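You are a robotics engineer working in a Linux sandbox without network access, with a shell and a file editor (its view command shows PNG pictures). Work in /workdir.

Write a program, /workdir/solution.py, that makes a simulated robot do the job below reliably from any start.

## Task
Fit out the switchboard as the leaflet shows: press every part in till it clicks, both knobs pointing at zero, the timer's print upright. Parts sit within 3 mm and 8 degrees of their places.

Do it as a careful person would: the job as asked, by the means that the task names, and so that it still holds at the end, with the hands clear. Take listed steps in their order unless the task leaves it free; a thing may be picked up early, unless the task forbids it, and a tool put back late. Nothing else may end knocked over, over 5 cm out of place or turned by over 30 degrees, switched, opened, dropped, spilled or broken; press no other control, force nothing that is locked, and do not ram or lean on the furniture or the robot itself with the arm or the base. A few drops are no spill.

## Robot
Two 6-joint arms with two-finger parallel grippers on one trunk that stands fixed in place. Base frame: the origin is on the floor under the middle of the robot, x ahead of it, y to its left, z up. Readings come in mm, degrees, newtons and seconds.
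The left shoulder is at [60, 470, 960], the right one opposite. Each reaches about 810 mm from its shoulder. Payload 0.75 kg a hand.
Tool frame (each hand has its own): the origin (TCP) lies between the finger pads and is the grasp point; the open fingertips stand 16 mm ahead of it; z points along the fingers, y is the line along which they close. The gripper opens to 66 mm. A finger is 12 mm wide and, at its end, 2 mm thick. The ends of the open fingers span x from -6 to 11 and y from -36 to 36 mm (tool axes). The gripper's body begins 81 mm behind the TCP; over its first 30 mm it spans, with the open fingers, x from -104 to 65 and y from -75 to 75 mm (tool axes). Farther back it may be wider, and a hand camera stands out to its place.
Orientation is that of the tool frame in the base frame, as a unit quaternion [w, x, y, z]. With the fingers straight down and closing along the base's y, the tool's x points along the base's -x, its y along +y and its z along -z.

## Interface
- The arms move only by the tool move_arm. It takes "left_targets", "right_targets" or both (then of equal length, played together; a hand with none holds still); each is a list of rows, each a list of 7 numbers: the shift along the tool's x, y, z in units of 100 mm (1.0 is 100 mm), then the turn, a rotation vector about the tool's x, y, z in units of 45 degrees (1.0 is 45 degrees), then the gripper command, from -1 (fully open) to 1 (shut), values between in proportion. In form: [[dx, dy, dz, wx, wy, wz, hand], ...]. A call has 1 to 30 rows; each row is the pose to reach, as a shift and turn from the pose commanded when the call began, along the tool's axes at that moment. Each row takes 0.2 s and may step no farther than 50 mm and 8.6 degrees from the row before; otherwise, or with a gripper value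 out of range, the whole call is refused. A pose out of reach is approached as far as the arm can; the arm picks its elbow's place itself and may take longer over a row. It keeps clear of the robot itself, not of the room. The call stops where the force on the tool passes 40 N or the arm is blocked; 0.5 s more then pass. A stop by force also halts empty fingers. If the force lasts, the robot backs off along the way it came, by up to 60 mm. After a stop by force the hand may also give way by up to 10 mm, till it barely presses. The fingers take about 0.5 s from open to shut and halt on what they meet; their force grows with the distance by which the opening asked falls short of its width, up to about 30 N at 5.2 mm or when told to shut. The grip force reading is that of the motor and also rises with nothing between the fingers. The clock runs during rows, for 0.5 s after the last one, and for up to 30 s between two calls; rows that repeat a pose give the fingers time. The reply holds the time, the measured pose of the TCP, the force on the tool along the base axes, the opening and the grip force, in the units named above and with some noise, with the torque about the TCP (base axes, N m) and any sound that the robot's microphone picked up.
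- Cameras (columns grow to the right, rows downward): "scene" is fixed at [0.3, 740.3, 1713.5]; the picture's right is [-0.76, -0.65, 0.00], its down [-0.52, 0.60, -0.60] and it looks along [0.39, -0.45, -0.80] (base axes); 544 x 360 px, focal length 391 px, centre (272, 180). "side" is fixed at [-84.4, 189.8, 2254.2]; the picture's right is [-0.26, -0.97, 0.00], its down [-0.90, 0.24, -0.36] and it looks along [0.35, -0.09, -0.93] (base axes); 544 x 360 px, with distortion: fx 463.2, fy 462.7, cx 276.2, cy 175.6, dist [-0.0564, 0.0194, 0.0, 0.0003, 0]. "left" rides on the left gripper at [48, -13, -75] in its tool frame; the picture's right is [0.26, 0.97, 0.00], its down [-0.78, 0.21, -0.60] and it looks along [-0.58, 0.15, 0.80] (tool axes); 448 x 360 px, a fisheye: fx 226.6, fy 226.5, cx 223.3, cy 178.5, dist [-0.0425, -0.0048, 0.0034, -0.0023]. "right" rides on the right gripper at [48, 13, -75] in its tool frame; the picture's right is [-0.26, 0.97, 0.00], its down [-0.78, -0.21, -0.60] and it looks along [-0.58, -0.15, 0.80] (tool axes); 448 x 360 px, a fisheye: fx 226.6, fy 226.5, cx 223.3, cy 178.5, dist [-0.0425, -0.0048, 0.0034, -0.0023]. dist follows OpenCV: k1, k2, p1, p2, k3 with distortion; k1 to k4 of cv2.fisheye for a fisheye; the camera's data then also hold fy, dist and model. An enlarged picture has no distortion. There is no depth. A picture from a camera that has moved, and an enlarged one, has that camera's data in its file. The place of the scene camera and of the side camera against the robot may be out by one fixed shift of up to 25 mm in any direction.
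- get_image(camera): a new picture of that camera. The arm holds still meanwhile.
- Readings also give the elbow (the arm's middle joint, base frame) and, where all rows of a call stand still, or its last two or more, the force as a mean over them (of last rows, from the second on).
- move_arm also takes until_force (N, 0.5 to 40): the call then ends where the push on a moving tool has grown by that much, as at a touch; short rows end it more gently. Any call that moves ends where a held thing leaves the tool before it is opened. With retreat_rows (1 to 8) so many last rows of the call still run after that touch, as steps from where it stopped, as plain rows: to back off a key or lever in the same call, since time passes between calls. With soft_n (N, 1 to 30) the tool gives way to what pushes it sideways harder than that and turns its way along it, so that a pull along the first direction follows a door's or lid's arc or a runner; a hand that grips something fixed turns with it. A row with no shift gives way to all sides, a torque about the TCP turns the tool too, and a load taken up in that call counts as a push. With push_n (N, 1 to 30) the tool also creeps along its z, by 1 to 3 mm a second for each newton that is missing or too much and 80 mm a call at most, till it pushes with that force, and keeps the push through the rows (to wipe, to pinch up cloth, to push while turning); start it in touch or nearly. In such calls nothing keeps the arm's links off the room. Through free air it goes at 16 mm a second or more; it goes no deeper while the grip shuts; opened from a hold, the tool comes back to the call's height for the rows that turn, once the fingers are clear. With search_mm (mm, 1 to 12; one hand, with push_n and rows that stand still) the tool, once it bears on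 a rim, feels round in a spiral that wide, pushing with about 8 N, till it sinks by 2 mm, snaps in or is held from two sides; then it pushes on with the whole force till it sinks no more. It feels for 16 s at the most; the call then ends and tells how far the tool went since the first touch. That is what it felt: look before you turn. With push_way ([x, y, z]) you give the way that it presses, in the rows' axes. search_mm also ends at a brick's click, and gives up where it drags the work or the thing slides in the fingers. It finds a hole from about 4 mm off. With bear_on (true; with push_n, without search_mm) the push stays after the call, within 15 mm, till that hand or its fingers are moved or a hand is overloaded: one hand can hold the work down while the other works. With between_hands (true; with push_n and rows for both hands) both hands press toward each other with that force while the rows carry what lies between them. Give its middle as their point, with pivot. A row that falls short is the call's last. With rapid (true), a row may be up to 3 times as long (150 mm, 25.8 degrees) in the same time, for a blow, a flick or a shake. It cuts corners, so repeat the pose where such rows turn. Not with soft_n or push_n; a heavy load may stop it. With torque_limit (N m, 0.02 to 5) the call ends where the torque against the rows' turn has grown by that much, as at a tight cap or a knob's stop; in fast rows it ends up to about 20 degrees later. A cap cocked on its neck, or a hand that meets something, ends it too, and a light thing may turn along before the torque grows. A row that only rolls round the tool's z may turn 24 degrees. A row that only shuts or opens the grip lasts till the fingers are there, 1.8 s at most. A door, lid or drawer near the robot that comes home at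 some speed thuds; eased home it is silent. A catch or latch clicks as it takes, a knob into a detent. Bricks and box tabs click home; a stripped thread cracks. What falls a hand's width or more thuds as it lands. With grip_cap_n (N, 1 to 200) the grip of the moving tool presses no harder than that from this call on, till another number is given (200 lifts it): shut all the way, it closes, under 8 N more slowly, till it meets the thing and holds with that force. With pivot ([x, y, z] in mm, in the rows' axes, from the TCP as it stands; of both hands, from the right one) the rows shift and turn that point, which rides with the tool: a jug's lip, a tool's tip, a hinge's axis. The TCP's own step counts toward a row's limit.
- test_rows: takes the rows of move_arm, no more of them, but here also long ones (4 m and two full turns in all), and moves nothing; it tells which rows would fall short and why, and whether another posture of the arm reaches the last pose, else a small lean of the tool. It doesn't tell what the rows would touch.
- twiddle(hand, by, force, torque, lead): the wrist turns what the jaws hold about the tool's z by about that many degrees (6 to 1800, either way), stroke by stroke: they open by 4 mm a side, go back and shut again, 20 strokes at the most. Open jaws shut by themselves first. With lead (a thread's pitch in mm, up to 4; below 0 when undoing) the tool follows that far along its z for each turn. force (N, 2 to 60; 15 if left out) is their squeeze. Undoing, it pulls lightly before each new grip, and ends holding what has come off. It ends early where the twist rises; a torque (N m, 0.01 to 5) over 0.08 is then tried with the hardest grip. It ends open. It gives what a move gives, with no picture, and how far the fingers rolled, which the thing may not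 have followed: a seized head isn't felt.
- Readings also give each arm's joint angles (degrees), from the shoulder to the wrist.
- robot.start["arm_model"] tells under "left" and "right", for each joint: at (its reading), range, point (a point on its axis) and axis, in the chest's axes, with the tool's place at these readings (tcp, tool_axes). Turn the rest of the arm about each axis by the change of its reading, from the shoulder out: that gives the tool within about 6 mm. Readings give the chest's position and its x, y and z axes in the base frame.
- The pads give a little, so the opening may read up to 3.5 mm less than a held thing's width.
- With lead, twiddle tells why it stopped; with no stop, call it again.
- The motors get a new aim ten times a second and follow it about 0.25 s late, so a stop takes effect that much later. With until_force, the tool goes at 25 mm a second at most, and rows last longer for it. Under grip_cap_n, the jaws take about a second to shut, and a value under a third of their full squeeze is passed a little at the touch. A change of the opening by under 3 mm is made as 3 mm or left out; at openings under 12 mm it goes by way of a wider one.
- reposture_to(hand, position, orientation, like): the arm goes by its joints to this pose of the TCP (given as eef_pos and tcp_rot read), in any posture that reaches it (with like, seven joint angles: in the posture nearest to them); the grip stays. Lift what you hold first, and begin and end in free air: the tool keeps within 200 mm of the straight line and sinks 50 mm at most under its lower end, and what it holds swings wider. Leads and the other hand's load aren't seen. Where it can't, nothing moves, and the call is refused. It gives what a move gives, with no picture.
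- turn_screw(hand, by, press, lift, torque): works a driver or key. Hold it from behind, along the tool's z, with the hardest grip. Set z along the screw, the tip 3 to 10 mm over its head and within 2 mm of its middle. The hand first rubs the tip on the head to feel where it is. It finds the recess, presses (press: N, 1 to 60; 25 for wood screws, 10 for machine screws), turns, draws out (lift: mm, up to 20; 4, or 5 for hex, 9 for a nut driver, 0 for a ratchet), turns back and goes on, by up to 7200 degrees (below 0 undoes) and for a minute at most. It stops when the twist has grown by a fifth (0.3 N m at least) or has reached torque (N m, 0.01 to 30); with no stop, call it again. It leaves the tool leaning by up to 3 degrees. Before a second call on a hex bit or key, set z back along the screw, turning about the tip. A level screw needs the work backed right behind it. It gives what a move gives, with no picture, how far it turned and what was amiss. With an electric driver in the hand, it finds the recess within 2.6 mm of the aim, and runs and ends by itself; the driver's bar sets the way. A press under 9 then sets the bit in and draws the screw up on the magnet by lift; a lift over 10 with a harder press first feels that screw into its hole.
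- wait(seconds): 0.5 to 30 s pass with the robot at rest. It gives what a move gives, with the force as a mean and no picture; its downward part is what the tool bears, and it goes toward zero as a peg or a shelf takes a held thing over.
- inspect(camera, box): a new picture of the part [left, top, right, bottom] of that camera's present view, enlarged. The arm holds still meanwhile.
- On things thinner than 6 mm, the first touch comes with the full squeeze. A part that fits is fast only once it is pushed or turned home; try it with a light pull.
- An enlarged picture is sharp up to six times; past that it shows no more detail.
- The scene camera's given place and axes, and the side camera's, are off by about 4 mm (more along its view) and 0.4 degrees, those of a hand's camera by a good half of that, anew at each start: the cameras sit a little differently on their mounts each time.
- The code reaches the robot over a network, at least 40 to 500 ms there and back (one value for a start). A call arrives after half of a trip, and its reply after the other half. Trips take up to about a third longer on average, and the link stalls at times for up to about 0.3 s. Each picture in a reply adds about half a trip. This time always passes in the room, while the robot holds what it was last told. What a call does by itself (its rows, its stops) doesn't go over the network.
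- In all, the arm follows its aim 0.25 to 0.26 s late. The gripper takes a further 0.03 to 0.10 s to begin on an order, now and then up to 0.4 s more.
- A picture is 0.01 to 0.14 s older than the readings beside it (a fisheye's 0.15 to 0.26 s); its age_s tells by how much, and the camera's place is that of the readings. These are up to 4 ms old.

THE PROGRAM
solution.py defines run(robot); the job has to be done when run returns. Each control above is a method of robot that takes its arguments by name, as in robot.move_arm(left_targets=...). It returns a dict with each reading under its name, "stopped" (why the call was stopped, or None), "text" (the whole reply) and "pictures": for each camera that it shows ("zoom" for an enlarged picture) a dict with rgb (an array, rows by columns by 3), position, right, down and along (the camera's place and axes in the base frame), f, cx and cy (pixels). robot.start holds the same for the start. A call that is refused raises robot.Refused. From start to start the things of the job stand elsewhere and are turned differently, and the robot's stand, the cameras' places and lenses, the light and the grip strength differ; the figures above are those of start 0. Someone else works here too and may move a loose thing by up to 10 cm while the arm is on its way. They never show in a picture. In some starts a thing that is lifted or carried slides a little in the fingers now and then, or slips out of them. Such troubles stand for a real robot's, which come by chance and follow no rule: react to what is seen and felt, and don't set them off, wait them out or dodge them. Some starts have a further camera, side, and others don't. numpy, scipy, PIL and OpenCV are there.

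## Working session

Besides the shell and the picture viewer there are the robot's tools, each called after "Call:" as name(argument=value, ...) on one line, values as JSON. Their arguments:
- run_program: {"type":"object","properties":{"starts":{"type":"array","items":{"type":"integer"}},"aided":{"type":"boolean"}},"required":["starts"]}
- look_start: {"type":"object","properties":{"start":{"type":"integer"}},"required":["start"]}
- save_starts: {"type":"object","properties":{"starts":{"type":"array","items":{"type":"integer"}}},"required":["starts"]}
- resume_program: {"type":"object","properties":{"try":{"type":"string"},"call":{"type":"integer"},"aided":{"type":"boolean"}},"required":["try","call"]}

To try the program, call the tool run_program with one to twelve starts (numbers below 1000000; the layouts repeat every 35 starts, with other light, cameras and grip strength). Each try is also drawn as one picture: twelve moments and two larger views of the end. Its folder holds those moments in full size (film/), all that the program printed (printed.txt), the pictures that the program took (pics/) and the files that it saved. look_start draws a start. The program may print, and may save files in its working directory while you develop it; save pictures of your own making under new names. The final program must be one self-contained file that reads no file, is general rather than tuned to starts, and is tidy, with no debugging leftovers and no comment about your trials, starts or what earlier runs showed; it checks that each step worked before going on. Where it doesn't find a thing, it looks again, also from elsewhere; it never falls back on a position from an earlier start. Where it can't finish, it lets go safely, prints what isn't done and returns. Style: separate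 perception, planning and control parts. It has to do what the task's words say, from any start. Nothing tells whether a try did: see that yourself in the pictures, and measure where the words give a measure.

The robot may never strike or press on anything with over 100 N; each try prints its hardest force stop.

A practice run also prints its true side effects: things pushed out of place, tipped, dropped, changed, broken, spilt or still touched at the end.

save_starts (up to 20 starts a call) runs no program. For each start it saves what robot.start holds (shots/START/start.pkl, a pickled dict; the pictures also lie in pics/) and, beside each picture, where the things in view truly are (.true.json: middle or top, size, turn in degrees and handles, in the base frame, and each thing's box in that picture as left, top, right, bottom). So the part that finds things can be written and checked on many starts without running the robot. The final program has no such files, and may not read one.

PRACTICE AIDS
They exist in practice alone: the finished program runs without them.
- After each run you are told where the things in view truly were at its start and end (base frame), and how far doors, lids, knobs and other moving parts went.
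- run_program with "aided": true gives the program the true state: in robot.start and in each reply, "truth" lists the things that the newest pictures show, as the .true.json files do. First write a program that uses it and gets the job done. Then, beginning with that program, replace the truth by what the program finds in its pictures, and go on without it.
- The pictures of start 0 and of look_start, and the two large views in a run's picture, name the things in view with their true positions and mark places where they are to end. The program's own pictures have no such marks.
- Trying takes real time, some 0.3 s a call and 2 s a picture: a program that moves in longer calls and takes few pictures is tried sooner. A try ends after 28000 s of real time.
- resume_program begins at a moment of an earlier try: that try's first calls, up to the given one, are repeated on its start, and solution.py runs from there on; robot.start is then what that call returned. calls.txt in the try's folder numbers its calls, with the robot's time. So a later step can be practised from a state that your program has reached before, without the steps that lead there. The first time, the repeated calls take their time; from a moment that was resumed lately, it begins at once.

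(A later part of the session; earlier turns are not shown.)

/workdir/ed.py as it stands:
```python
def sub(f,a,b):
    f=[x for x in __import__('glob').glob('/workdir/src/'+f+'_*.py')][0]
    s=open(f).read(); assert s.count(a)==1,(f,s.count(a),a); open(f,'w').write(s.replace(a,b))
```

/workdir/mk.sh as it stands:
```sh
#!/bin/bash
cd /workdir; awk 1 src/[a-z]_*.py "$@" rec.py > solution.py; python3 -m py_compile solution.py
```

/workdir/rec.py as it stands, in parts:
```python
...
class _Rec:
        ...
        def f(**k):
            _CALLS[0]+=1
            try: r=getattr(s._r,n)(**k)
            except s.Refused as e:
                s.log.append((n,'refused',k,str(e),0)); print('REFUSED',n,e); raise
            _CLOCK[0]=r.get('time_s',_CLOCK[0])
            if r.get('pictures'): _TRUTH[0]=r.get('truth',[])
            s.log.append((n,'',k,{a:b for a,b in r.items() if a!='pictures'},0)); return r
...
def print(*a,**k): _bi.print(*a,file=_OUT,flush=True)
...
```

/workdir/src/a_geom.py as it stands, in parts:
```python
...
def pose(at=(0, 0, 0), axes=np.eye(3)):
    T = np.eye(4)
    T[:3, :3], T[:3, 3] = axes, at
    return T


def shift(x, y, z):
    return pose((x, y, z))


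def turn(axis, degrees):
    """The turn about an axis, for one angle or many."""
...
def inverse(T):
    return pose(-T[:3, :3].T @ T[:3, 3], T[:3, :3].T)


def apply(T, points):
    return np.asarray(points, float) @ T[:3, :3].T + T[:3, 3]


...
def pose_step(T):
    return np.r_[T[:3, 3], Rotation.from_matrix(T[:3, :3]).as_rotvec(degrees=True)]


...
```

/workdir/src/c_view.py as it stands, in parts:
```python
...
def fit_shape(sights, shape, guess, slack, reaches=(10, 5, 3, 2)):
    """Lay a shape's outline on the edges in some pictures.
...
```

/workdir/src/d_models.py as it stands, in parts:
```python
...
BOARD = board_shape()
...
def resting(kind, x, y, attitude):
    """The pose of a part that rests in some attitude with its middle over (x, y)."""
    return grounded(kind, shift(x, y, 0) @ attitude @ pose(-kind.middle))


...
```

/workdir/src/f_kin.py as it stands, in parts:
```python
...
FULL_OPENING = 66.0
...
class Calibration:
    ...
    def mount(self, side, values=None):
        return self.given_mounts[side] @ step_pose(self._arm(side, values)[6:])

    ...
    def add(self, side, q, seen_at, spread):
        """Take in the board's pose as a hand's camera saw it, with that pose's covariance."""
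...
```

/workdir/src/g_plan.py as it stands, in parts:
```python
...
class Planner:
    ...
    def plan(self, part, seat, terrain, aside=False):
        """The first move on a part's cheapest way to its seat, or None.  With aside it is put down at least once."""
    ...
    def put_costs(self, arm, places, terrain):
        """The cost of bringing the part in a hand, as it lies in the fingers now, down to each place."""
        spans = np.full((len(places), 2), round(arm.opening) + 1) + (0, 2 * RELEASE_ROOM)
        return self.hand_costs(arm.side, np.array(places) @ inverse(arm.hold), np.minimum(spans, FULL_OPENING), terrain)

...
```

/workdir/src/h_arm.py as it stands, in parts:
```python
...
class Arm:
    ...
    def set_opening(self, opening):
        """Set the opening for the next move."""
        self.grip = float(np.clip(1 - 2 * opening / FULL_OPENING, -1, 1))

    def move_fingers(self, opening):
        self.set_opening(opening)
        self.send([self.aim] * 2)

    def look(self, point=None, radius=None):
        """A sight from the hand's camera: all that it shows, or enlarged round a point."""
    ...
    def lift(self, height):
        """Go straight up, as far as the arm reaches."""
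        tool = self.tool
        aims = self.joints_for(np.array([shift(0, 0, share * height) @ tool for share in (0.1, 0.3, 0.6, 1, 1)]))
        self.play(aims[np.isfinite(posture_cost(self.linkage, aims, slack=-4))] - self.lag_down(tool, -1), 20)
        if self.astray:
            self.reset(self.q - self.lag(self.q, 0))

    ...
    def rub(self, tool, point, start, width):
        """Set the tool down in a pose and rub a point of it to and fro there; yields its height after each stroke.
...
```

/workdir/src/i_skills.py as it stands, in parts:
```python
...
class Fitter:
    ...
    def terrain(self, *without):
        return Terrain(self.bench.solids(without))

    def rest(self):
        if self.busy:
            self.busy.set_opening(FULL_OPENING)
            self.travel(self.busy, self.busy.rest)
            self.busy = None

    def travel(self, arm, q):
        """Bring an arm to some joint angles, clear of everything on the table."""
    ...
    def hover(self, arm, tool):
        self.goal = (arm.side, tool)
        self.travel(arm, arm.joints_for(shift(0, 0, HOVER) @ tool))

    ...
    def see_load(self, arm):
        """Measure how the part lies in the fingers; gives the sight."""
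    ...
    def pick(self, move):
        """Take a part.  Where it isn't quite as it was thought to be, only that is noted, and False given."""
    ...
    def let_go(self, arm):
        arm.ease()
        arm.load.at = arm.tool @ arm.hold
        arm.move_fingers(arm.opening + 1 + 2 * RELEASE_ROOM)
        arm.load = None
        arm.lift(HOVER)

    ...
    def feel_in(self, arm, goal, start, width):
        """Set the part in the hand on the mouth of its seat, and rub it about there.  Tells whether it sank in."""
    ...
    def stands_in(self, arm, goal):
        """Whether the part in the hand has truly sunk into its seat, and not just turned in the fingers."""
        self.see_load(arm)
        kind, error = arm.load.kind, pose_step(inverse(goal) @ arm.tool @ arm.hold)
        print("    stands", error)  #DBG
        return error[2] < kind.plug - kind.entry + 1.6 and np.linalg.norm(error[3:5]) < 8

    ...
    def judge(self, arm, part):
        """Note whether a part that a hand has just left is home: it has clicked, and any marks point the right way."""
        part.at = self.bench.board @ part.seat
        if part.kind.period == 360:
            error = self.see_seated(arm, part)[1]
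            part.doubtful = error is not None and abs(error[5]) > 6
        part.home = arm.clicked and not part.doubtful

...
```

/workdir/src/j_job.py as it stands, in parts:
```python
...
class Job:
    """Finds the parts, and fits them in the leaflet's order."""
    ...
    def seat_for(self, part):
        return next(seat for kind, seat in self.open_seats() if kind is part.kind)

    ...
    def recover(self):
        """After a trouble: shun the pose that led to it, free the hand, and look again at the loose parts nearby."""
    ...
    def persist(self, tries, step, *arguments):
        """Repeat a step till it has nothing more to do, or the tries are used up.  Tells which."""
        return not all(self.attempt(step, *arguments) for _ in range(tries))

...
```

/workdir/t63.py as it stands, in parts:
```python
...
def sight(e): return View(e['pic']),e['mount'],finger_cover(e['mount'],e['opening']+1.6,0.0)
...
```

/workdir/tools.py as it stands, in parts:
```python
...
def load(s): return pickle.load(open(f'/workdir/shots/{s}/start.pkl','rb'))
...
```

View /workdir/v/a.png

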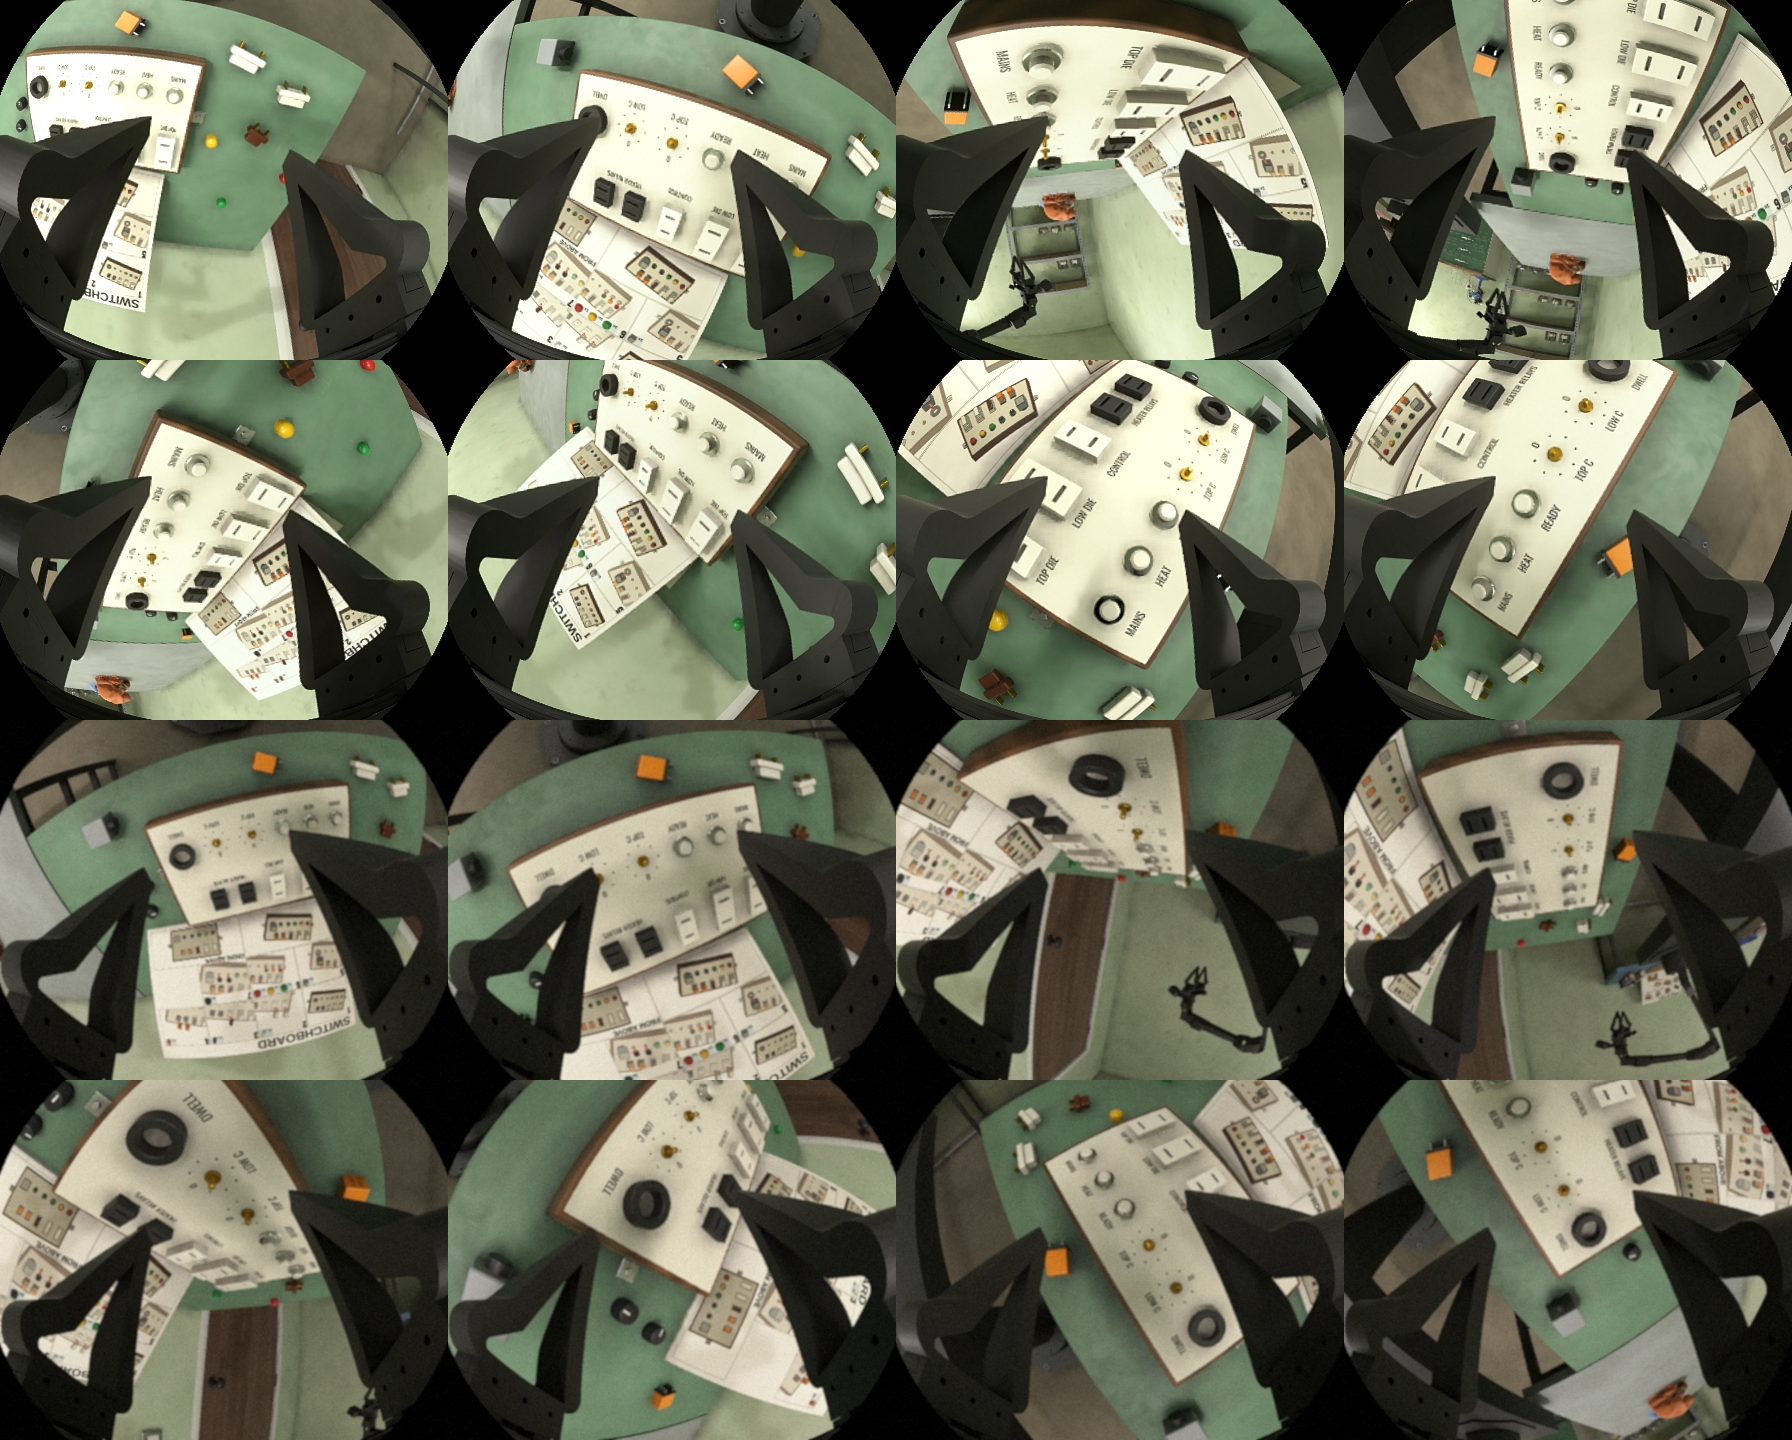

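```bash
cd /workdir && awk '/== relay/{f=1} /== timer/{f=0} f' runs/030_start78/out.txt | grep -v "held\|rub" | cut -c1-120 | tail -32; echo; awk '/== green lens/{f=1} /== knob/{f=0} f' runs/030_start75/out.txt | cut -c1-120 | head -42; echo; grep -B32 "doesn't go in" runs/030_start74/out.txt | cut -c1-120 | tail -3;  grep -n "^==" runs/030_start74/out.txt | cut -c1-60 | tail -8;  grep -n "^==\|TROUBLE" runs/030_start81/out.txt | cut -c1-60 | tail -9
```

```text
    at pick [-4.7  1.6  0.2] [-1.1 -3.6  1.7]
    width 42.8 44.0
    off plan 4.8 0.9
    off plan 4.8 0.9
    put [2.7 0.6 0.9] [-6.2 -0.6  1.8]
== relay right stops 0    cost 2.0 width 29 z [-0.   0.8 -0.6] t=864
[66 c465]    see 0.85 [-2.8  3.2 -2.1] 1.7 err [-10.9  -5.4  -1.6] tilt 90/91
    at pick [-1.7  0.7 -1.8] [9.2 1.4 3.3]
    width 27.9 29
    off plan 3.7 1.0
    off plan 6.4 1.0
    off plan 6.6 1.0
    board 0.63 [-1.9  0.6  0.4  0.3  0.1  0.2]
    over [-0.3  0.6  3.2]
    down [ 0.1 -0.2 -1.6] [-11.1  -4.8   6. ]
    trial 5/0 [ 0.3  0.1 -2.7] [ 4.1 -0.6  9.1]
    stands [-0.1 -0.2  5.3  0.5 -0.5 -0.3]
    push 12 [ 0.3 -0.4  4.5] [ 6.1  1.8 13. ]
    push 16 [ 0.4 -0.2  3.5] [ 5.   2.3 14.3]
    push 20 [ 0.4 -0.4  2.4] [ 5.8  2.2 19.7]
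    push 23 [ 0.8 -0.7 -0.1] [ 7.7  1.8 23.6]
  press right [ 0.2  0.1 -1. ]
    board 0.67 [ 0.   0.  -0.4 -0.1 -0.2  0.1]
[72 c503]    seat 0.77 [-0.3 -0.4  0.7  2.7 -3.7 -0.3]
    push 8 [1.4 2.3 1.9] [ 6.5  4.7 16.4]
    push 8 [1.2 2.3 1.9] [ 8.6  4.3 16.8]
    push 16 [1.3 2.1 1.5] [ 5.1  1.6 20.5]
    push 22 [1.2 2.2 1.3] [10.2  5.2 27.9]
    push 26 [2.2 2.6 0.7] [13.8  6.3 32. ]
    push 30 [2.3 2.6 0.5] [13.   6.4 35.2]
      heard snap
    push 33 [2.2 2.5 0.4] [ 3.2 -0.9 30.3]

== green lens left stops 0    cost 0.5 width 23 z [ 0.2 -0.1 -1. ] t=953
[90 c561]    see 0.85 [-0.1  0.6 -1.7] 0.4 err [ 3.5 -0.2 -2. ] tilt 0/0
    at pick [-1.2  0.  -0.9] [ 4.4 -0.4 10.8]
    width 21.8 23
[91 c571]    held 21.8 0.73 [ 0.5  0.4  0.1  0.9 -0.2  0. ]
[92 c573]    held 21.8 0.78 [0. 0. 0. 0. 0. 0.]
[93 c575]    held 21.8 0.69 [0. 0. 0. 0. 0. 0.]
[94 c579]    held 21.8 0.63 [0. 0. 0. 0. 0. 0.]
    board 0.44 [0.2 0.4 1.4 0.  0.7 0.1]
    over [ 1.6 -2.2  5.3]
    down [-1.4 -0.9 -1.4] [-2.1  1.6  2.6]
    rub -1.2 0.0 1.5 [-1.9  1.  -3.8] [ 9.2 -1.5 10.8]
    trial 5/0 [-0.6  2.  -3.8] [ 3.8 -2.1 13.6]
    trial 5/0 [-0.7  2.  -3.8] [ 0.3  0.8 11.6]
    trial 4/3 [-1.   2.2 -4.6] [ 2.2 -0.3 12.7]
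    trial 5/0 [-1.   2.3 -4.5] [-2.   5.5 11.6]
    trial 4/4 [-1.2  2.9 -5.6] [ 7.7 -6.2 11.8]
[95 c592]    held 21.8 0.53 [ 0.6 -0.2 -0.1  0.   0.   0. ]
    stands [-2.1  1.1  4.3  0.1 -0.6 -0. ]
    push 12 [-1.2  1.4 -0.5] [ 5.9 -4.5 16.8]
    push 16 [-1.   1.2 -0.6] [-0.4  2.2 22. ]
    push 20 [-0.9  1.  -1.6] [-6.6  9.4 22.5]
    push 23 [-0.8  0.9 -1.9] [-4.5  6.1 26.5]
  press left [ 0.1 -0.1 -1. ]
      travel miss [ 0.3 -1.7  2.2 -0.2 -1.3 -0.1]
    board 0.48 [-0.5  0.3  0.2  0.1 -0.4 -0.1]
[96 c603]    seat 0.43 [-0.  -1.  -0.5 -0.4 -0.2 -0. ]
    push 8 [ 2.  -0.4  6.1] [ 3.8 -2.6  8. ]
    push 8 [ 2.2 -0.7  5.9] [ 8.5 -8.4 13.8]
== green lens left stops 1 rough  doubtful cost 3.7 width 23 z [ 0.1 -0.2 -1. ] t=1038
    board 0.47 [ 0.1  0.   0.2  0.2 -0.1  0.1]
[97 c618]    seat 0.72 [-1.1  2.7  0.7 -1.3 -1.2 -0. ]
    at pick [0.3 0.4 0.6] [ 2.5 -2.5 -5.1]
    width 22.0 23
    put [ 1.5 -0.8  0. ] [0.4 0.  3.2]
    put [ 1.3 -0.6 -2.8] [1.6 0.4 5.2]
    put [ 1.2 -0.6 -3. ] [-2.1  1.7  9.4]
[98 c642]  study green lens left [384.3 258.  749.7] 0.82 err [ 3.6 -1.4 -1.9] tilt 0/0 True
== green lens left stops 0    cost -0.2 width 23 z [-0.1  0.2 -1. ] t=1083
[99 c644]    see 0.82 [-0.5  0.2 -1. ] 0.4 err [ 3.  -1.2 -1.4] tilt 0/0
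    at pick [-1.   0.1 -0.2] [-10.2   7.4   4.6]
    width 22.0 23

    trial 5/0 [-4.5 -4.2 -3. ] [-2.8  1.2 10.4]
    trial 4/4 [-5.2 -5.3 -3.3] [-1.8  1.1 10.2]
  TROUBLE the part doesn't go in c484
137:== relay right stops 0    cost 1.8 width 29 z [-0.   0.7
160:== timer right stops 0    cost 1.9 width 45 z [-0.   0.7
181:== red lens left stops 0    cost -0.4 width 23 z [ 0. -0
238:== red lens left stops 0    cost -0.5 width 23 z [ 0. -0
256:== yellow lens left stops 0    cost 0.4 width 23 z [ 0.2
273:== green lens left stops 0    cost -0.5 width 23 z [ 0. 
293:== knob right stops 0    cost 0.0 width 28 z [ 0.3  0.3 
317:== knob right stops 0    cost 0.9 width 28 z [ 0.1 -0.2 
155:== timer right stops 0    cost 1.8 width 45 z [-0.   0.7
175:== red lens left stops 0    cost 0.1 width 23 z [ 0.  0.
193:== yellow lens left stops 0    cost -0.4 width 23 z [-0.
241:  TROUBLE the part doesn't go in c478
246:== yellow lens left stops 0    cost -0.3 width 23 z [-0.
265:== green lens left stops 0    cost 1.0 width 23 z [ 0.4 
286:== knob right stops 0    cost -0.4 width 28 z [ 0. -0. -
305:== knob right stops 1    cost 2.2 width 28 z [ 0.2  0.1 
315:== knob right stops 0    cost -0.5 width 28 z [ 0. -0. -
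```

```bash
cd /workdir && sed -n 181,256p runs/030_start74/out.txt | cut -c1-100; echo; sed -n 193,265p runs/030_start81/out.txt | cut -c1-100
```

```text
== red lens left stops 0    cost -0.4 width 23 z [ 0. -0. -1.] t=687
[66 c401]    see 0.78 [ 0.9  1.5 -1.2] 0.5 err [-1.4  2.1 -1.6] tilt 0/0
    at pick [-0.3 -0.7 -0.6] [ 0.5 -0.3 -5.8]
    width 22.0 23
[67 c411]    held 22.0 0.75 [ 1.3  0.   1.4  0.1 -0.8 -0. ]
[68 c413]    held 22.0 0.68 [0. 0. 0. 0. 0. 0.]
[69 c415]    held 22.0 0.54 [0. 0. 0. 0. 0. 0.]
[70 c419]    held 22.0 0.53 [0. 0. 0. 0. 0. 0.]
    board 0.42 [ 0.5 -0.2  1.6 -0.2  0.4 -0.1]
    over [-1.1 -0.2  2. ]
    down [-2.8 -0.7 -2.1] [-0.9  1.1  5.4]
    rub -1.2 0.0 1.5 [-2.   3.4 -2.3] [-9.6 -2.4  6.5]
    trial 5/0 [ 1.2  3.9 -2.6] [ 1.1 -0.4 13.1]
    trial 5/0 [ 1.2  3.9 -2.6] [ 1.4 -1.3 13.4]
    trial 4/3 [ 1.8  3.5 -2.9] [ 3.6 -3.2 10.9]
    trial 5/0 [ 1.8  3.5 -2.9] [-0.2  0.9 13.5]
    trial 4/4 [ 1.6  1.7 -3.3] [-3.5  1.9  8.4]
    trial 5/0 [ 1.6  1.8 -3.3] [-6.1  5.8  8.3]
[71 c435]    held 22.0 0.45 [0. 0. 0. 0. 0. 0.]
    board 0.42 [ 0.1 -0.1 -0.2  0.1 -0.1  0.1]
    over [-4.   0.6  2.1]
    down [-1.5  1.5 -0.2] [-3.6  2.9  2.1]
    rub -3.0 0.0 1.5 [-1.6 -6.7 -1.9] [-1.4  0.6  1.9]
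    rub -2.4 -0.6 1.5 [-2.3  4.1 -3. ] [-2.8 -1.   5.5]
    trial 5/0 [ 1.   4.5 -3.1] [ 0.   0.3 13.3]
    trial 5/0 [ 1.   4.5 -3.1] [ 0.3  0.9 12.9]
    trial 4/3 [ 1.5  4.8 -3.2] [-2.9  1.4 11.4]
    trial 5/0 [ 1.5  4.8 -3.2] [-2.1  1.6 13.3]
    trial 4/4 [ 1.9  5.  -3.3] [-1.4  1.3 10.7]
    trial 5/0 [ 1.9  5.  -3.4] [-0.5 -0.1 13. ]
[72 c452]    held 22.0 0.48 [ 0.3 -0.2  0.2  0.   0.   0. ]
    board 0.42 [-0.3 -0.2 -0.1 -0.1  0.2 -0.1]
    over [-4.  -0.7  3.1]
    down [-1.4 -0.  -0. ] [-1.5  0.7  3.3]
    rub -4.0 0.0 1.5 [-2.4  8.2 -1.2] [-0.8 -1.2  3. ]
    rub -3.4 -0.6 1.5 [-3.4 -2.4 -2. ] [0.8 3.9 6.3]
    rub -2.7 -0.6 0.0 [-4.1  0.6 -2.6] [-9.2 -2.5  4.1]
    trial 5/0 [-2.4  3.3 -2.7] [ 2.1 -0.9 15.4]
    trial 5/0 [-2.4  3.3 -2.7] [-0.5 -0.9 15.5]
    trial 4/3 [-2.3  3.3 -2.8] [-5.8  4.3 10.6]
    trial 5/0 [-2.2  3.3 -2.8] [-1.4  0.1 13. ]
    trial 4/4 [-2.3  3.2 -2.9] [-1.6  0.8  9.8]
    trial 5/0 [-2.3  3.2 -2.9] [-0.5  1.6 11.7]
[73 c470]    held 21.8 0.51 [-0.   0.   0.5 -0.7 -1.3  0. ]
    board 0.42 [ 0.1  0.1 -0.1  0.3 -0.4  0.3]
    over [-2.5 -0.9  2.3]
    down [ 0.5 -0.3  1.4] [1.1 0.2 2.4]
    rub -2.0 0.0 1.5 [-1.6  6.4 -0.9] [-3.7 -1.1  1.7]
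    rub -1.4 -0.2 1.5 [-2.3 -5.7 -2.4] [-8.2  2.   3.9]
    trial 5/0 [-5.7 -3.  -2.5] [0.3 0.7 8.4]
    trial 5/0 [-5.7 -3.1 -2.6] [-3.5  3.9  7.9]
    trial 4/3 [-4.5 -4.1 -3. ] [ 2.5 -1.5 10.2]
    trial 5/0 [-4.5 -4.2 -3. ] [-2.8  1.2 10.4]
    trial 4/4 [-5.2 -5.3 -3.3] [-1.8  1.1 10.2]
  TROUBLE the part doesn't go in c484
    put [-0.3 -0.   0.6] [-1.1  1.   9.8]
[74 c500]  study red lens left [299.5 121.6 749.8] 0.81 err [-0.5 -0.3 -1.7] tilt 0/0 True
== red lens left stops 0    cost -0.5 width 23 z [ 0. -0. -1.] t=855
[75 c502]    see 0.80 [ 0.4  1.  -0.6] 0.6 err [-0.2  0.7 -1. ] tilt 0/0
    at pick [-0.4  1.1  0.5] [ 0.3 -0.2  3.9]
    width 21.7 23
[76 c510]    held 21.7 0.77 [ 0.7  0.5  0.6  0.7 -0.6 -0. ]
[77 c512]    held 21.7 0.54 [0. 0. 0. 0. 0. 0.]
[78 c514]    held 21.7 0.49 [0. 0. 0. 0. 0. 0.]
[79 c517]    held 21.7 0.48 [0. 0. 0. 0. 0. 0.]
    board 0.69 [-0.4  0.5  0.3 -0.1  0.3  0.1]
    over [-0.8 -0.   4.3]
    down [ 1.6 -0.2 -0.9] [-1.5  0.3  4.3]
    rub -1.2 0.0 1.5 [ 1.1  2.5 -2. ] [ 0.5 -1.5  3.9]
    rub -0.5 -0.9 1.5 [ 0.2 -0.6 -2.6] [-3.5  2.8  5.9]
    trial 5/0 [-0.3  0.6 -6.6] [ 0.1 -0.4  3.7]
[80 c527]    held 21.7 0.52 [0. 0. 0. 0. 0. 0.]
    stands [ 0.5  0.3  3.2  0.2 -0.   0.1]
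      heard snap
    push 12 [ 0.4 -0.3 -0.8] [-2.1  3.6  9.2]
== yellow lens left stops 0    cost 0.4 width 23 z [ 0.2 -0.1 -1. ] t=898

== yellow lens left stops 0    cost -0.4 width 23 z [-0.1  0.2 -1. ] t=693
[71 c404]    see 0.82 [ 0.6  0.1 -0.3] 0.9 err [-6.5 -0.7 -0.5] tilt 0/0
    at pick [-0.5  0.3 -1.2] [-2.3  1.2  2.9]
    width 21.6 23
[72 c415]    held 21.6 0.82 [ 0.1  0.3 -1.2 -0.2 -1.1  0. ]
[73 c417]    held 21.6 0.73 [0. 0. 0. 0. 0. 0.]
[74 c419]    held 21.6 0.63 [0. 0. 0. 0. 0. 0.]
[75 c423]    held 21.6 0.60 [0. 0. 0. 0. 0. 0.]
    board 0.60 [-0.1  1.   0.1 -0.   0.1 -0.1]
    over [-1.5  0.3  2.4]
    down [-1.3  0.2 -0.7] [-1.7  4.8  3.1]
    rub -1.2 0.0 1.5 [-0.8 -3.4 -2.4] [6.2 1.3 4.9]
    trial 5/0 [-3.1 -1.3 -2.6] [-0.5  1.7 12.8]
    trial 5/0 [-3.1 -1.3 -2.6] [-1.2  0.5 12.6]
    trial 4/3 [-3.2 -1.5 -2.6] [ 1.8 -2.7 12.7]
    trial 5/0 [-3.3 -1.5 -2.6] [-0.6  1.8  9.9]
    trial 4/4 [-3.6 -2.2 -2.8] [-3.1  3.9  6.5]
    trial 5/0 [-3.5 -2.2 -2.9] [ 1. -1. 10.]
[76 c438]    held 21.6 0.62 [0. 0. 0. 0. 0. 0.]
    board 0.61 [ 0.3 -0.2 -0.1  0.1  0.1 -0. ]
    over [-3.8  0.4  2.9]
    down [-2.7  0.5 -2.5] [-0.3 -1.5  7.5]
    trial 5/0 [-1.1  2.4 -2.6] [-4.   6.2  9.8]
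    trial 5/0 [-1.   2.4 -2.6] [-5.2  5.1 10.4]
    trial 4/3 [-1.5  1.3 -3.8] [-3.8  3.4  5.6]
    trial 5/0 [-1.4  1.3 -3.8] [0.6 0.2 8.8]
    trial 4/4 [-1.4  0.1 -4.8] [ 2.1 -4.3  9.1]
    trial 5/0 [-1.4  0.1 -4.9] [ 0.9 -2.2  9.8]
[77 c450]    held 21.6 0.62 [0. 0. 0. 0. 0. 0.]
    board 0.62 [-0.   0.2  0.1 -0.1 -0.   0. ]
    over [-3.3 -0.2  4.5]
    down [-1.9 -0.3  0.4] [-0.7  2.2  2.1]
    rub -4.0 0.0 1.5 [-3.1  5.2 -2.3] [ 1.1 -1.8  5.3]
    trial 5/0 [ 2.7  5.3 -2.4] [-2.3  4.5  9.9]
    trial 5/0 [ 2.6  5.3 -2.4] [-3.   3.6  9.8]
    trial 4/3 [ 2.5  5.1 -2.4] [ 1.6 -2.2 12.1]
    trial 5/0 [ 2.5  5.1 -2.4] [-4.6  6.3  9.5]
    trial 4/4 [ 2.2  2.9 -2.6] [ 1.1 -2.2 10.9]
    trial 5/0 [ 2.2  2.9 -2.6] [-0.4  1.3 11.4]
[78 c466]    held 21.6 0.63 [0. 0. 0. 0. 0. 0.]
    board 0.59 [-0.3 -0.   0.1  0.   0.   0. ]
    over [-2.2  0.7  1.8]
    down [-1.6  1.2 -0.3] [-1.3  2.7  2.8]
    rub -2.0 0.0 1.5 [-1.4 -6.  -2.8] [-0.2  2.   5.3]
    trial 5/0 [-5.5 -2.3 -2.9] [-5.2  7.3  9.3]
    trial 5/0 [-5.6 -2.3 -2.9] [-4.3  7.7  8.4]
    trial 4/3 [-6.  -3.4 -3. ] [-1.5  3.  10.8]
    trial 5/0 [-6.1 -3.4 -3. ] [-3.2  6.4  8.8]
  TROUBLE the part doesn't go in c478
    put [-3.3  2.8 -1.5] [-4.5  5.3 12. ]
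    put [-2.9  2.3 -1.6] [-4.6  6.2 15.9]
    put [-2.7  2.  -1.4] [-7.   6.4 19.6]
[79 c495]  study yellow lens left [289.8 229.9 749.8] 0.84 err [-6.8 -0.8 -1.4] tilt 0/0 True
== yellow lens left stops 0    cost -0.3 width 23 z [-0.1  0.1 -1. ] t=846
[80 c497]    see 0.81 [ 0.5  0.6 -0.2] 0.9 err [-6.5 -0.2 -0.4] tilt 0/0
    at pick [ 0.5 -0.7 -0.9] [-1.1  2.9  2.7]
    width 21.6 23
[81 c505]    held 21.6 0.79 [ 0.1  0.1  0.1  0.1 -0.3  0. ]
[82 c507]    held 21.6 0.68 [0. 0. 0. 0. 0. 0.]
[83 c509]    held 21.6 0.62 [ 0.2 -0.2 -3.9  0.   0.   0. ]
[84 c513]    held 21.6 0.65 [-0.1  0.1  1.4 -0.5 -0.5  0. ]
    board 0.56 [-0.3  0.6 -1.1  0.3  0.1 -0.1]
    over [-2.4 -0.4  1.8]
    down [-0.5 -0.7 -1.4] [-4.9  5.2  2.3]
    rub -1.2 0.0 1.5 [-0.   1.3 -1.8] [ 5.1 -2.2  6.4]
    rub -0.5 -0.5 1.5 [-1.  -0.  -5.1] [-6.5  3.1  3.1]
    trial 5/0 [-0.3  0.8 -8.5] [ 4.2 -3.5  9.1]
[85 c523]    held 21.6 0.67 [-0.2  0.2  0.5  0.5  0.5 -0. ]
    stands [0.4 0.9 1.8 0.4 0.6 0.1]
    push 12 [0.7 0.2 1.6] [-6.4  7.3 15.2]
      heard snap
    push 16 [0.9 0.1 0.6] [-5.2  6.4 19.5]
== green lens left stops 0    cost 1.0 width 23 z [ 0.4 -0.1 -0.9] t=894
```

```bash
cd /workdir && cat > t81.py <<'E'
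import glob,re,numpy as np,collections
np.set_printoptions(precision=1,suppress=True,linewidth=200)
def vec(l): return np.array([float(x) for x in re.findall(r'-?\d+\.\d*',l.split('[')[1].split(']')[0])])
eps=collections.defaultdict(list)
for d in sorted(glob.glob('runs/0[2-9]*_start*')):
    if d<'runs/025': continue
    L=open(d+'/out.txt').read().split('\n'); cur=''; n=0
    for i,l in enumerate(L):
        if l.startswith('=='): cur='lens' if 'lens' in l else l.split()[1]; n=0
        if l.strip().startswith('over'):
            spots=[];trials=[];ok=False
            for m in L[i+1:i+30]:
                s=m.strip()
                if s.startswith(('down','rub')): spots.append(vec(s))
                elif s.startswith('trial'): trials.append(vec(s))
                elif s.startswith(('push','heard snap')): ok=True;break
                elif s.startswith(('over','==','TROUBLE')): break
            eps[cur].append((d[5:],n,spots,trials,ok)); n+=1
for k,v in eps.items():
    print(k,'episodes',len(v),'first-try ok %d/%d'%(sum(e[4] for e in v if e[1]==0),sum(e[1]==0 for e in v)),'later ok %d/%d'%(sum(e[4] for e in v if e[1]),sum(e[1]>0 for e in v)))
    for lo,hi in ((0,1.5),(1.5,2.2),(2.2,2.8),(2.8,3.5),(3.5,20)):
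        s=[e for e in v if e[2][-1][2]<-2.2 and lo<=np.hypot(*e[2][-1][:2])<hi]
        print('   lateral',lo,hi,'ok',np.array(sorted(e[2][-1][2] for e in s if e[4]))[[0,-1]] if any(e[4] for e in s) else '',sum(e[4] for e in s),'trials %.1f'%np.mean([len(e[3]) for e in s if e[4]] or [0]),' failed',np.array([e[2][-1][2] for e in s if not e[4]]))
    s=[e for e in v if e[2][-1][2]>=-2.2]; print('   never sank: ok',sum(e[4] for e in s),'of',len(s))
E
python3 t81.py
```

```text
porcelain episodes 63 first-try ok 61/62 later ok 1/1
   lateral 0 1.5 ok [-4.9 -2.3] 57 trials 1.4  failed []
   lateral 1.5 2.2 ok [-3.2 -2.8] 3 trials 1.0  failed []
   lateral 2.2 2.8 ok [-2.3 -2.3] 1 trials 1.0  failed []
   lateral 2.8 3.5 ok  0 trials 0.0  failed []
   lateral 3.5 20 ok  0 trials 0.0  failed []
   never sank: ok 1 of 2
small episodes 31 first-try ok 31/31 later ok 0/0
   lateral 0 1.5 ok [-4.5 -2.3] 28 trials 1.4  failed []
   lateral 1.5 2.2 ok [-3.7 -2.4] 2 trials 1.5  failed []
   lateral 2.2 2.8 ok  0 trials 0.0  failed []
   lateral 2.8 3.5 ok  0 trials 0.0  failed []
   lateral 3.5 20 ok  0 trials 0.0  failed []
   never sank: ok 1 of 1
relay episodes 61 first-try ok 61/61 later ok 0/0
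   lateral 0 1.5 ok [-2.9 -2.3] 41 trials 1.0  failed []
   lateral 1.5 2.2 ok  0 trials 0.0  failed []
   lateral 2.2 2.8 ok  0 trials 0.0  failed []
   lateral 2.8 3.5 ok  0 trials 0.0  failed []
   lateral 3.5 20 ok  0 trials 0.0  failed []
   never sank: ok 20 of 20
timer episodes 31 first-try ok 31/31 later ok 0/0
   lateral 0 1.5 ok [-7.1 -2.3] 27 trials 1.1  failed []
   lateral 1.5 2.2 ok [-4.4 -2.6] 3 trials 1.0  failed []
   lateral 2.2 2.8 ok [-3.8 -3.8] 1 trials 1.0  failed []
   lateral 2.8 3.5 ok  0 trials 0.0  failed []
   lateral 3.5 20 ok  0 trials 0.0  failed []
   never sank: ok 0 of 0
lens episodes 107 first-try ok 91/96 later ok 3/11
   lateral 0 1.5 ok [-7.1 -2.3] 66 trials 1.6  failed []
   lateral 1.5 2.2 ok [-4.4 -2.3] 13 trials 2.5  failed []
   lateral 2.2 2.8 ok [-4.1 -2.5] 6 trials 1.8  failed [-2.5]
   lateral 2.8 3.5 ok [-3.5 -2.5] 6 trials 2.3  failed [-2.4 -2.4]
   lateral 3.5 20 ok [-3.1 -3. ] 2 trials 3.0  failed [-2.5 -3.2 -3.5 -2.8 -2.3 -3.  -2.6 -2.4 -2.3 -2.8]
   never sank: ok 1 of 1
knob episodes 60 first-try ok 60/60 later ok 0/0
   lateral 0 1.5 ok [-6.8 -2.3] 55 trials 1.0  failed []
   lateral 1.5 2.2 ok [-5.4 -3.8] 3 trials 1.0  failed []
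   lateral 2.2 2.8 ok  0 trials 0.0  failed []
   lateral 2.8 3.5 ok  0 trials 0.0  failed []
   lateral 3.5 20 ok  0 trials 0.0  failed []
   never sank: ok 2 of 2
```

```bash
cd /workdir && cat exp10.py && python3 - <<'E'
from ed import sub
sub('h', '''rub a point of it to and fro there; yields its height after each stroke.''', '''rub a point of it to and fro there; yields its offset after each stroke.''')
sub('h', '''        print("    down", spot, self.force)  #DBG
        yield spot[2]
''', '''        print("    down", spot, self.force)  #DBG
        yield spot
''')
sub('h', '''axes @ self.force)  #DBG
            yield spot[2]
''', '''axes @ self.force)  #DBG
            yield spot
''')
sub('i', '''        for height in arm.rub(tool, tip, start, width):
            top = np.clip(height, top, 1.5)
            if height < -2.2:
                break
''', '''        for *aside, height in arm.rub(tool, tip, start, width):
            top = np.clip(height, top, 1.5)
            if height < -2.2 - 2 * max(np.hypot(*aside) - 2.2, 0):      # farther out, it sinks down a post's flank
                break
''')
sub('i', "np.linalg.norm(felt[:2]) > 7:", "np.linalg.norm(felt[:2]) > 5:")
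sub('i', '''    def stands_in(self, arm, goal):
        """Whether the part in the hand has truly sunk into its seat, and not just turned in the fingers."""
        self.see_load(arm)
        kind, error = arm.load.kind, pose_step(inverse(goal) @ arm.tool @ arm.hold)
        print("    stands", error)  #DBG
        return error[2] < kind.plug - kind.entry + 1.6 and np.linalg.norm(error[3:5]) < 8
''', '''    def stands_in(self, arm, goal, proud):
        """Whether the part in the hand has truly sunk that near home, and not just slid or turned in the fingers."""
        if arm.clicked:
            return True
        self.see_load(arm)
        error = pose_step(inverse(goal) @ arm.tool @ arm.hold)
        print("    stands", error)  #DBG
        return error[2] < proud and np.linalg.norm(error[:2]) < 3.5 and np.linalg.norm(error[3:5]) < 8
''')
sub('i', '''            if self.feel_in(arm, goal, start, width) and (arm.clicked or self.stands_in(arm, goal)):
''', '''            if self.feel_in(arm, goal, start, width) and self.stands_in(arm, goal, kind.plug - kind.entry + 1.6):
''')
sub('i', '''                part.seat = move.seat
                self.let_go(arm)
                self.judge(arm, part)
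                return
''', '''                if not kind.round or self.stands_in(arm, goal, 3.2):     # a cocked cap would fall off its post
                    part.seat = move.seat
                    self.let_go(arm)
                    self.judge(arm, part)
                    return
''')
sub('i', '''            if support > 0.45:
                self.calibration.add(arm.side, arm.q, inverse(sight[1]) @ T, spread)
''', '''            if support > 0.45:
                self.calibration.add(arm.side, arm.q, inverse(sight[1]) @ T, spread)
                self.bare_board.append((arm, q, (sight[0], inverse(T) @ sight[1], sight[2])))
''')
sub('i', '''        self.busy = self.goal = None        # the arm at work, and the pose that it is making for
''', '''        self.busy = self.goal = None        # the arm at work, and the pose that it is making for
        self.bare_board = []                # (arm, joint angles, sight in the board's frame) from before the fitting
''')
E
cat > exp11.py <<'E'


def run(robot):
    job = Job(robot); f = job.fitter; bench = job.bench
    job.persist(2, job.get_bearings)
    rng = np.random.default_rng(int(abs(robot.start['left_eef_pos'][0]) * 10))
    def pack(arm, s, cam): return dict(pic=s[0]._pic, cam=cam, mount=f.calibration.mount(arm.side), side=arm.side)
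    data = [dict(views=[pack(arm, s, s[1]) for arm, q, s in f.bare_board], board=bench.board)]
    others = list(rng.permutation([p for p in bench.parts if 'fuse' not in p.kind.name]))[:3]
    order = list(rng.permutation([p for p in bench.parts if 'fuse' in p.kind.name])) + others
    used = []
    for part in order:
        try:
            move = f.planner.plan(part, job.seat_for(part), f.terrain(part))
            if move is None or not f.pick(move): continue
            arm = f.arms[move.side]
            for _ in range(300):
                xy = rng.uniform((-95, -155), (85, 155))
                att = pose(axes=(arm.tool @ arm.hold)[:3, :3])
                T = shift(0, 0, 40 + rng.uniform(-5, 15)) @ resting(part.kind, *apply(bench.board, [*xy, 0])[:2], turn('z', rng.uniform(-90, 90)) @ turn('y', rng.uniform(-25, 25)) @ att)
                if all(np.linalg.norm(xy - u) > 75 for u in used) and np.isfinite(f.planner.put_costs(arm, [shift(0, 0, 15) @ T], f.terrain(part))[0]): break
            f.hover(arm, T @ inverse(arm.hold))
            bench.parts.remove(part); arm.load = None
            arm.move_fingers(FULL_OPENING); arm.lift(30)
            views, truth = [], {}
            for a, q, before in (f.bare_board if f.busy.side == 'left' else f.bare_board[::-1]):
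                a.set_opening(FULL_OPENING); f.travel(a, q); s = a.look()
                B = fit_shape([s], BOARD, bench.board, (3, 3, 3, 1, 1, 1), (8, 5, 3, 2))[0]
                views.append(pack(a, s, inverse(B) @ s[1]))
                for t in _TRUTH[0]: truth[t['name'], tuple(t['centre'])] = t
            if f.busy.side == 'left': views = views[::-1]
            ts = [t for t in truth.values() if part.kind.name in t['name'].replace('lamp ', '')]
            t = min(ts, key=lambda t: np.linalg.norm(np.array(t['centre'])[:2] - T[:2, 3]))
            used.append(apply(inverse(bench.board), t['centre'])[:2])
            print('DROP', part.kind.name, xy, '->', apply(inverse(bench.board), t['centre']), t['tilt'])
            data.append(dict(views=views, kind=part.kind.name, truth=t, board=bench.board))
        except Trouble as e:
            print('TROUBLE', e)
            try: job.recover()
            except Trouble: break
    _pk.dump(data, open('drops.pkl', 'wb'))
    f.rest()
E
./mk.sh exp11.py
```

```text
def do(self):
    f=self.fitter
    self.persist(2,self.get_bearings)
    def one(part):
        move=self.planner.plan_drag(part,None,f.terrain(part))
        if not move: print('no drag',part.kind.name); return
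        m=part.middle; self.perform(move)
        n=min([p for p in self.bench.parts if p.kind is part.kind],key=lambda p:np.linalg.norm(p.middle-apply(move.put,part.kind.middle)),default=None)
        print('  WANTED',apply(move.put,part.kind.middle)-m,'MOVED',n and n.middle-m,'z',n and n.at[:3,2])
    for part in sorted(self.loose(),key=lambda p:-p.middle[0]): self.attempt(one,part)
Job.do=do
```

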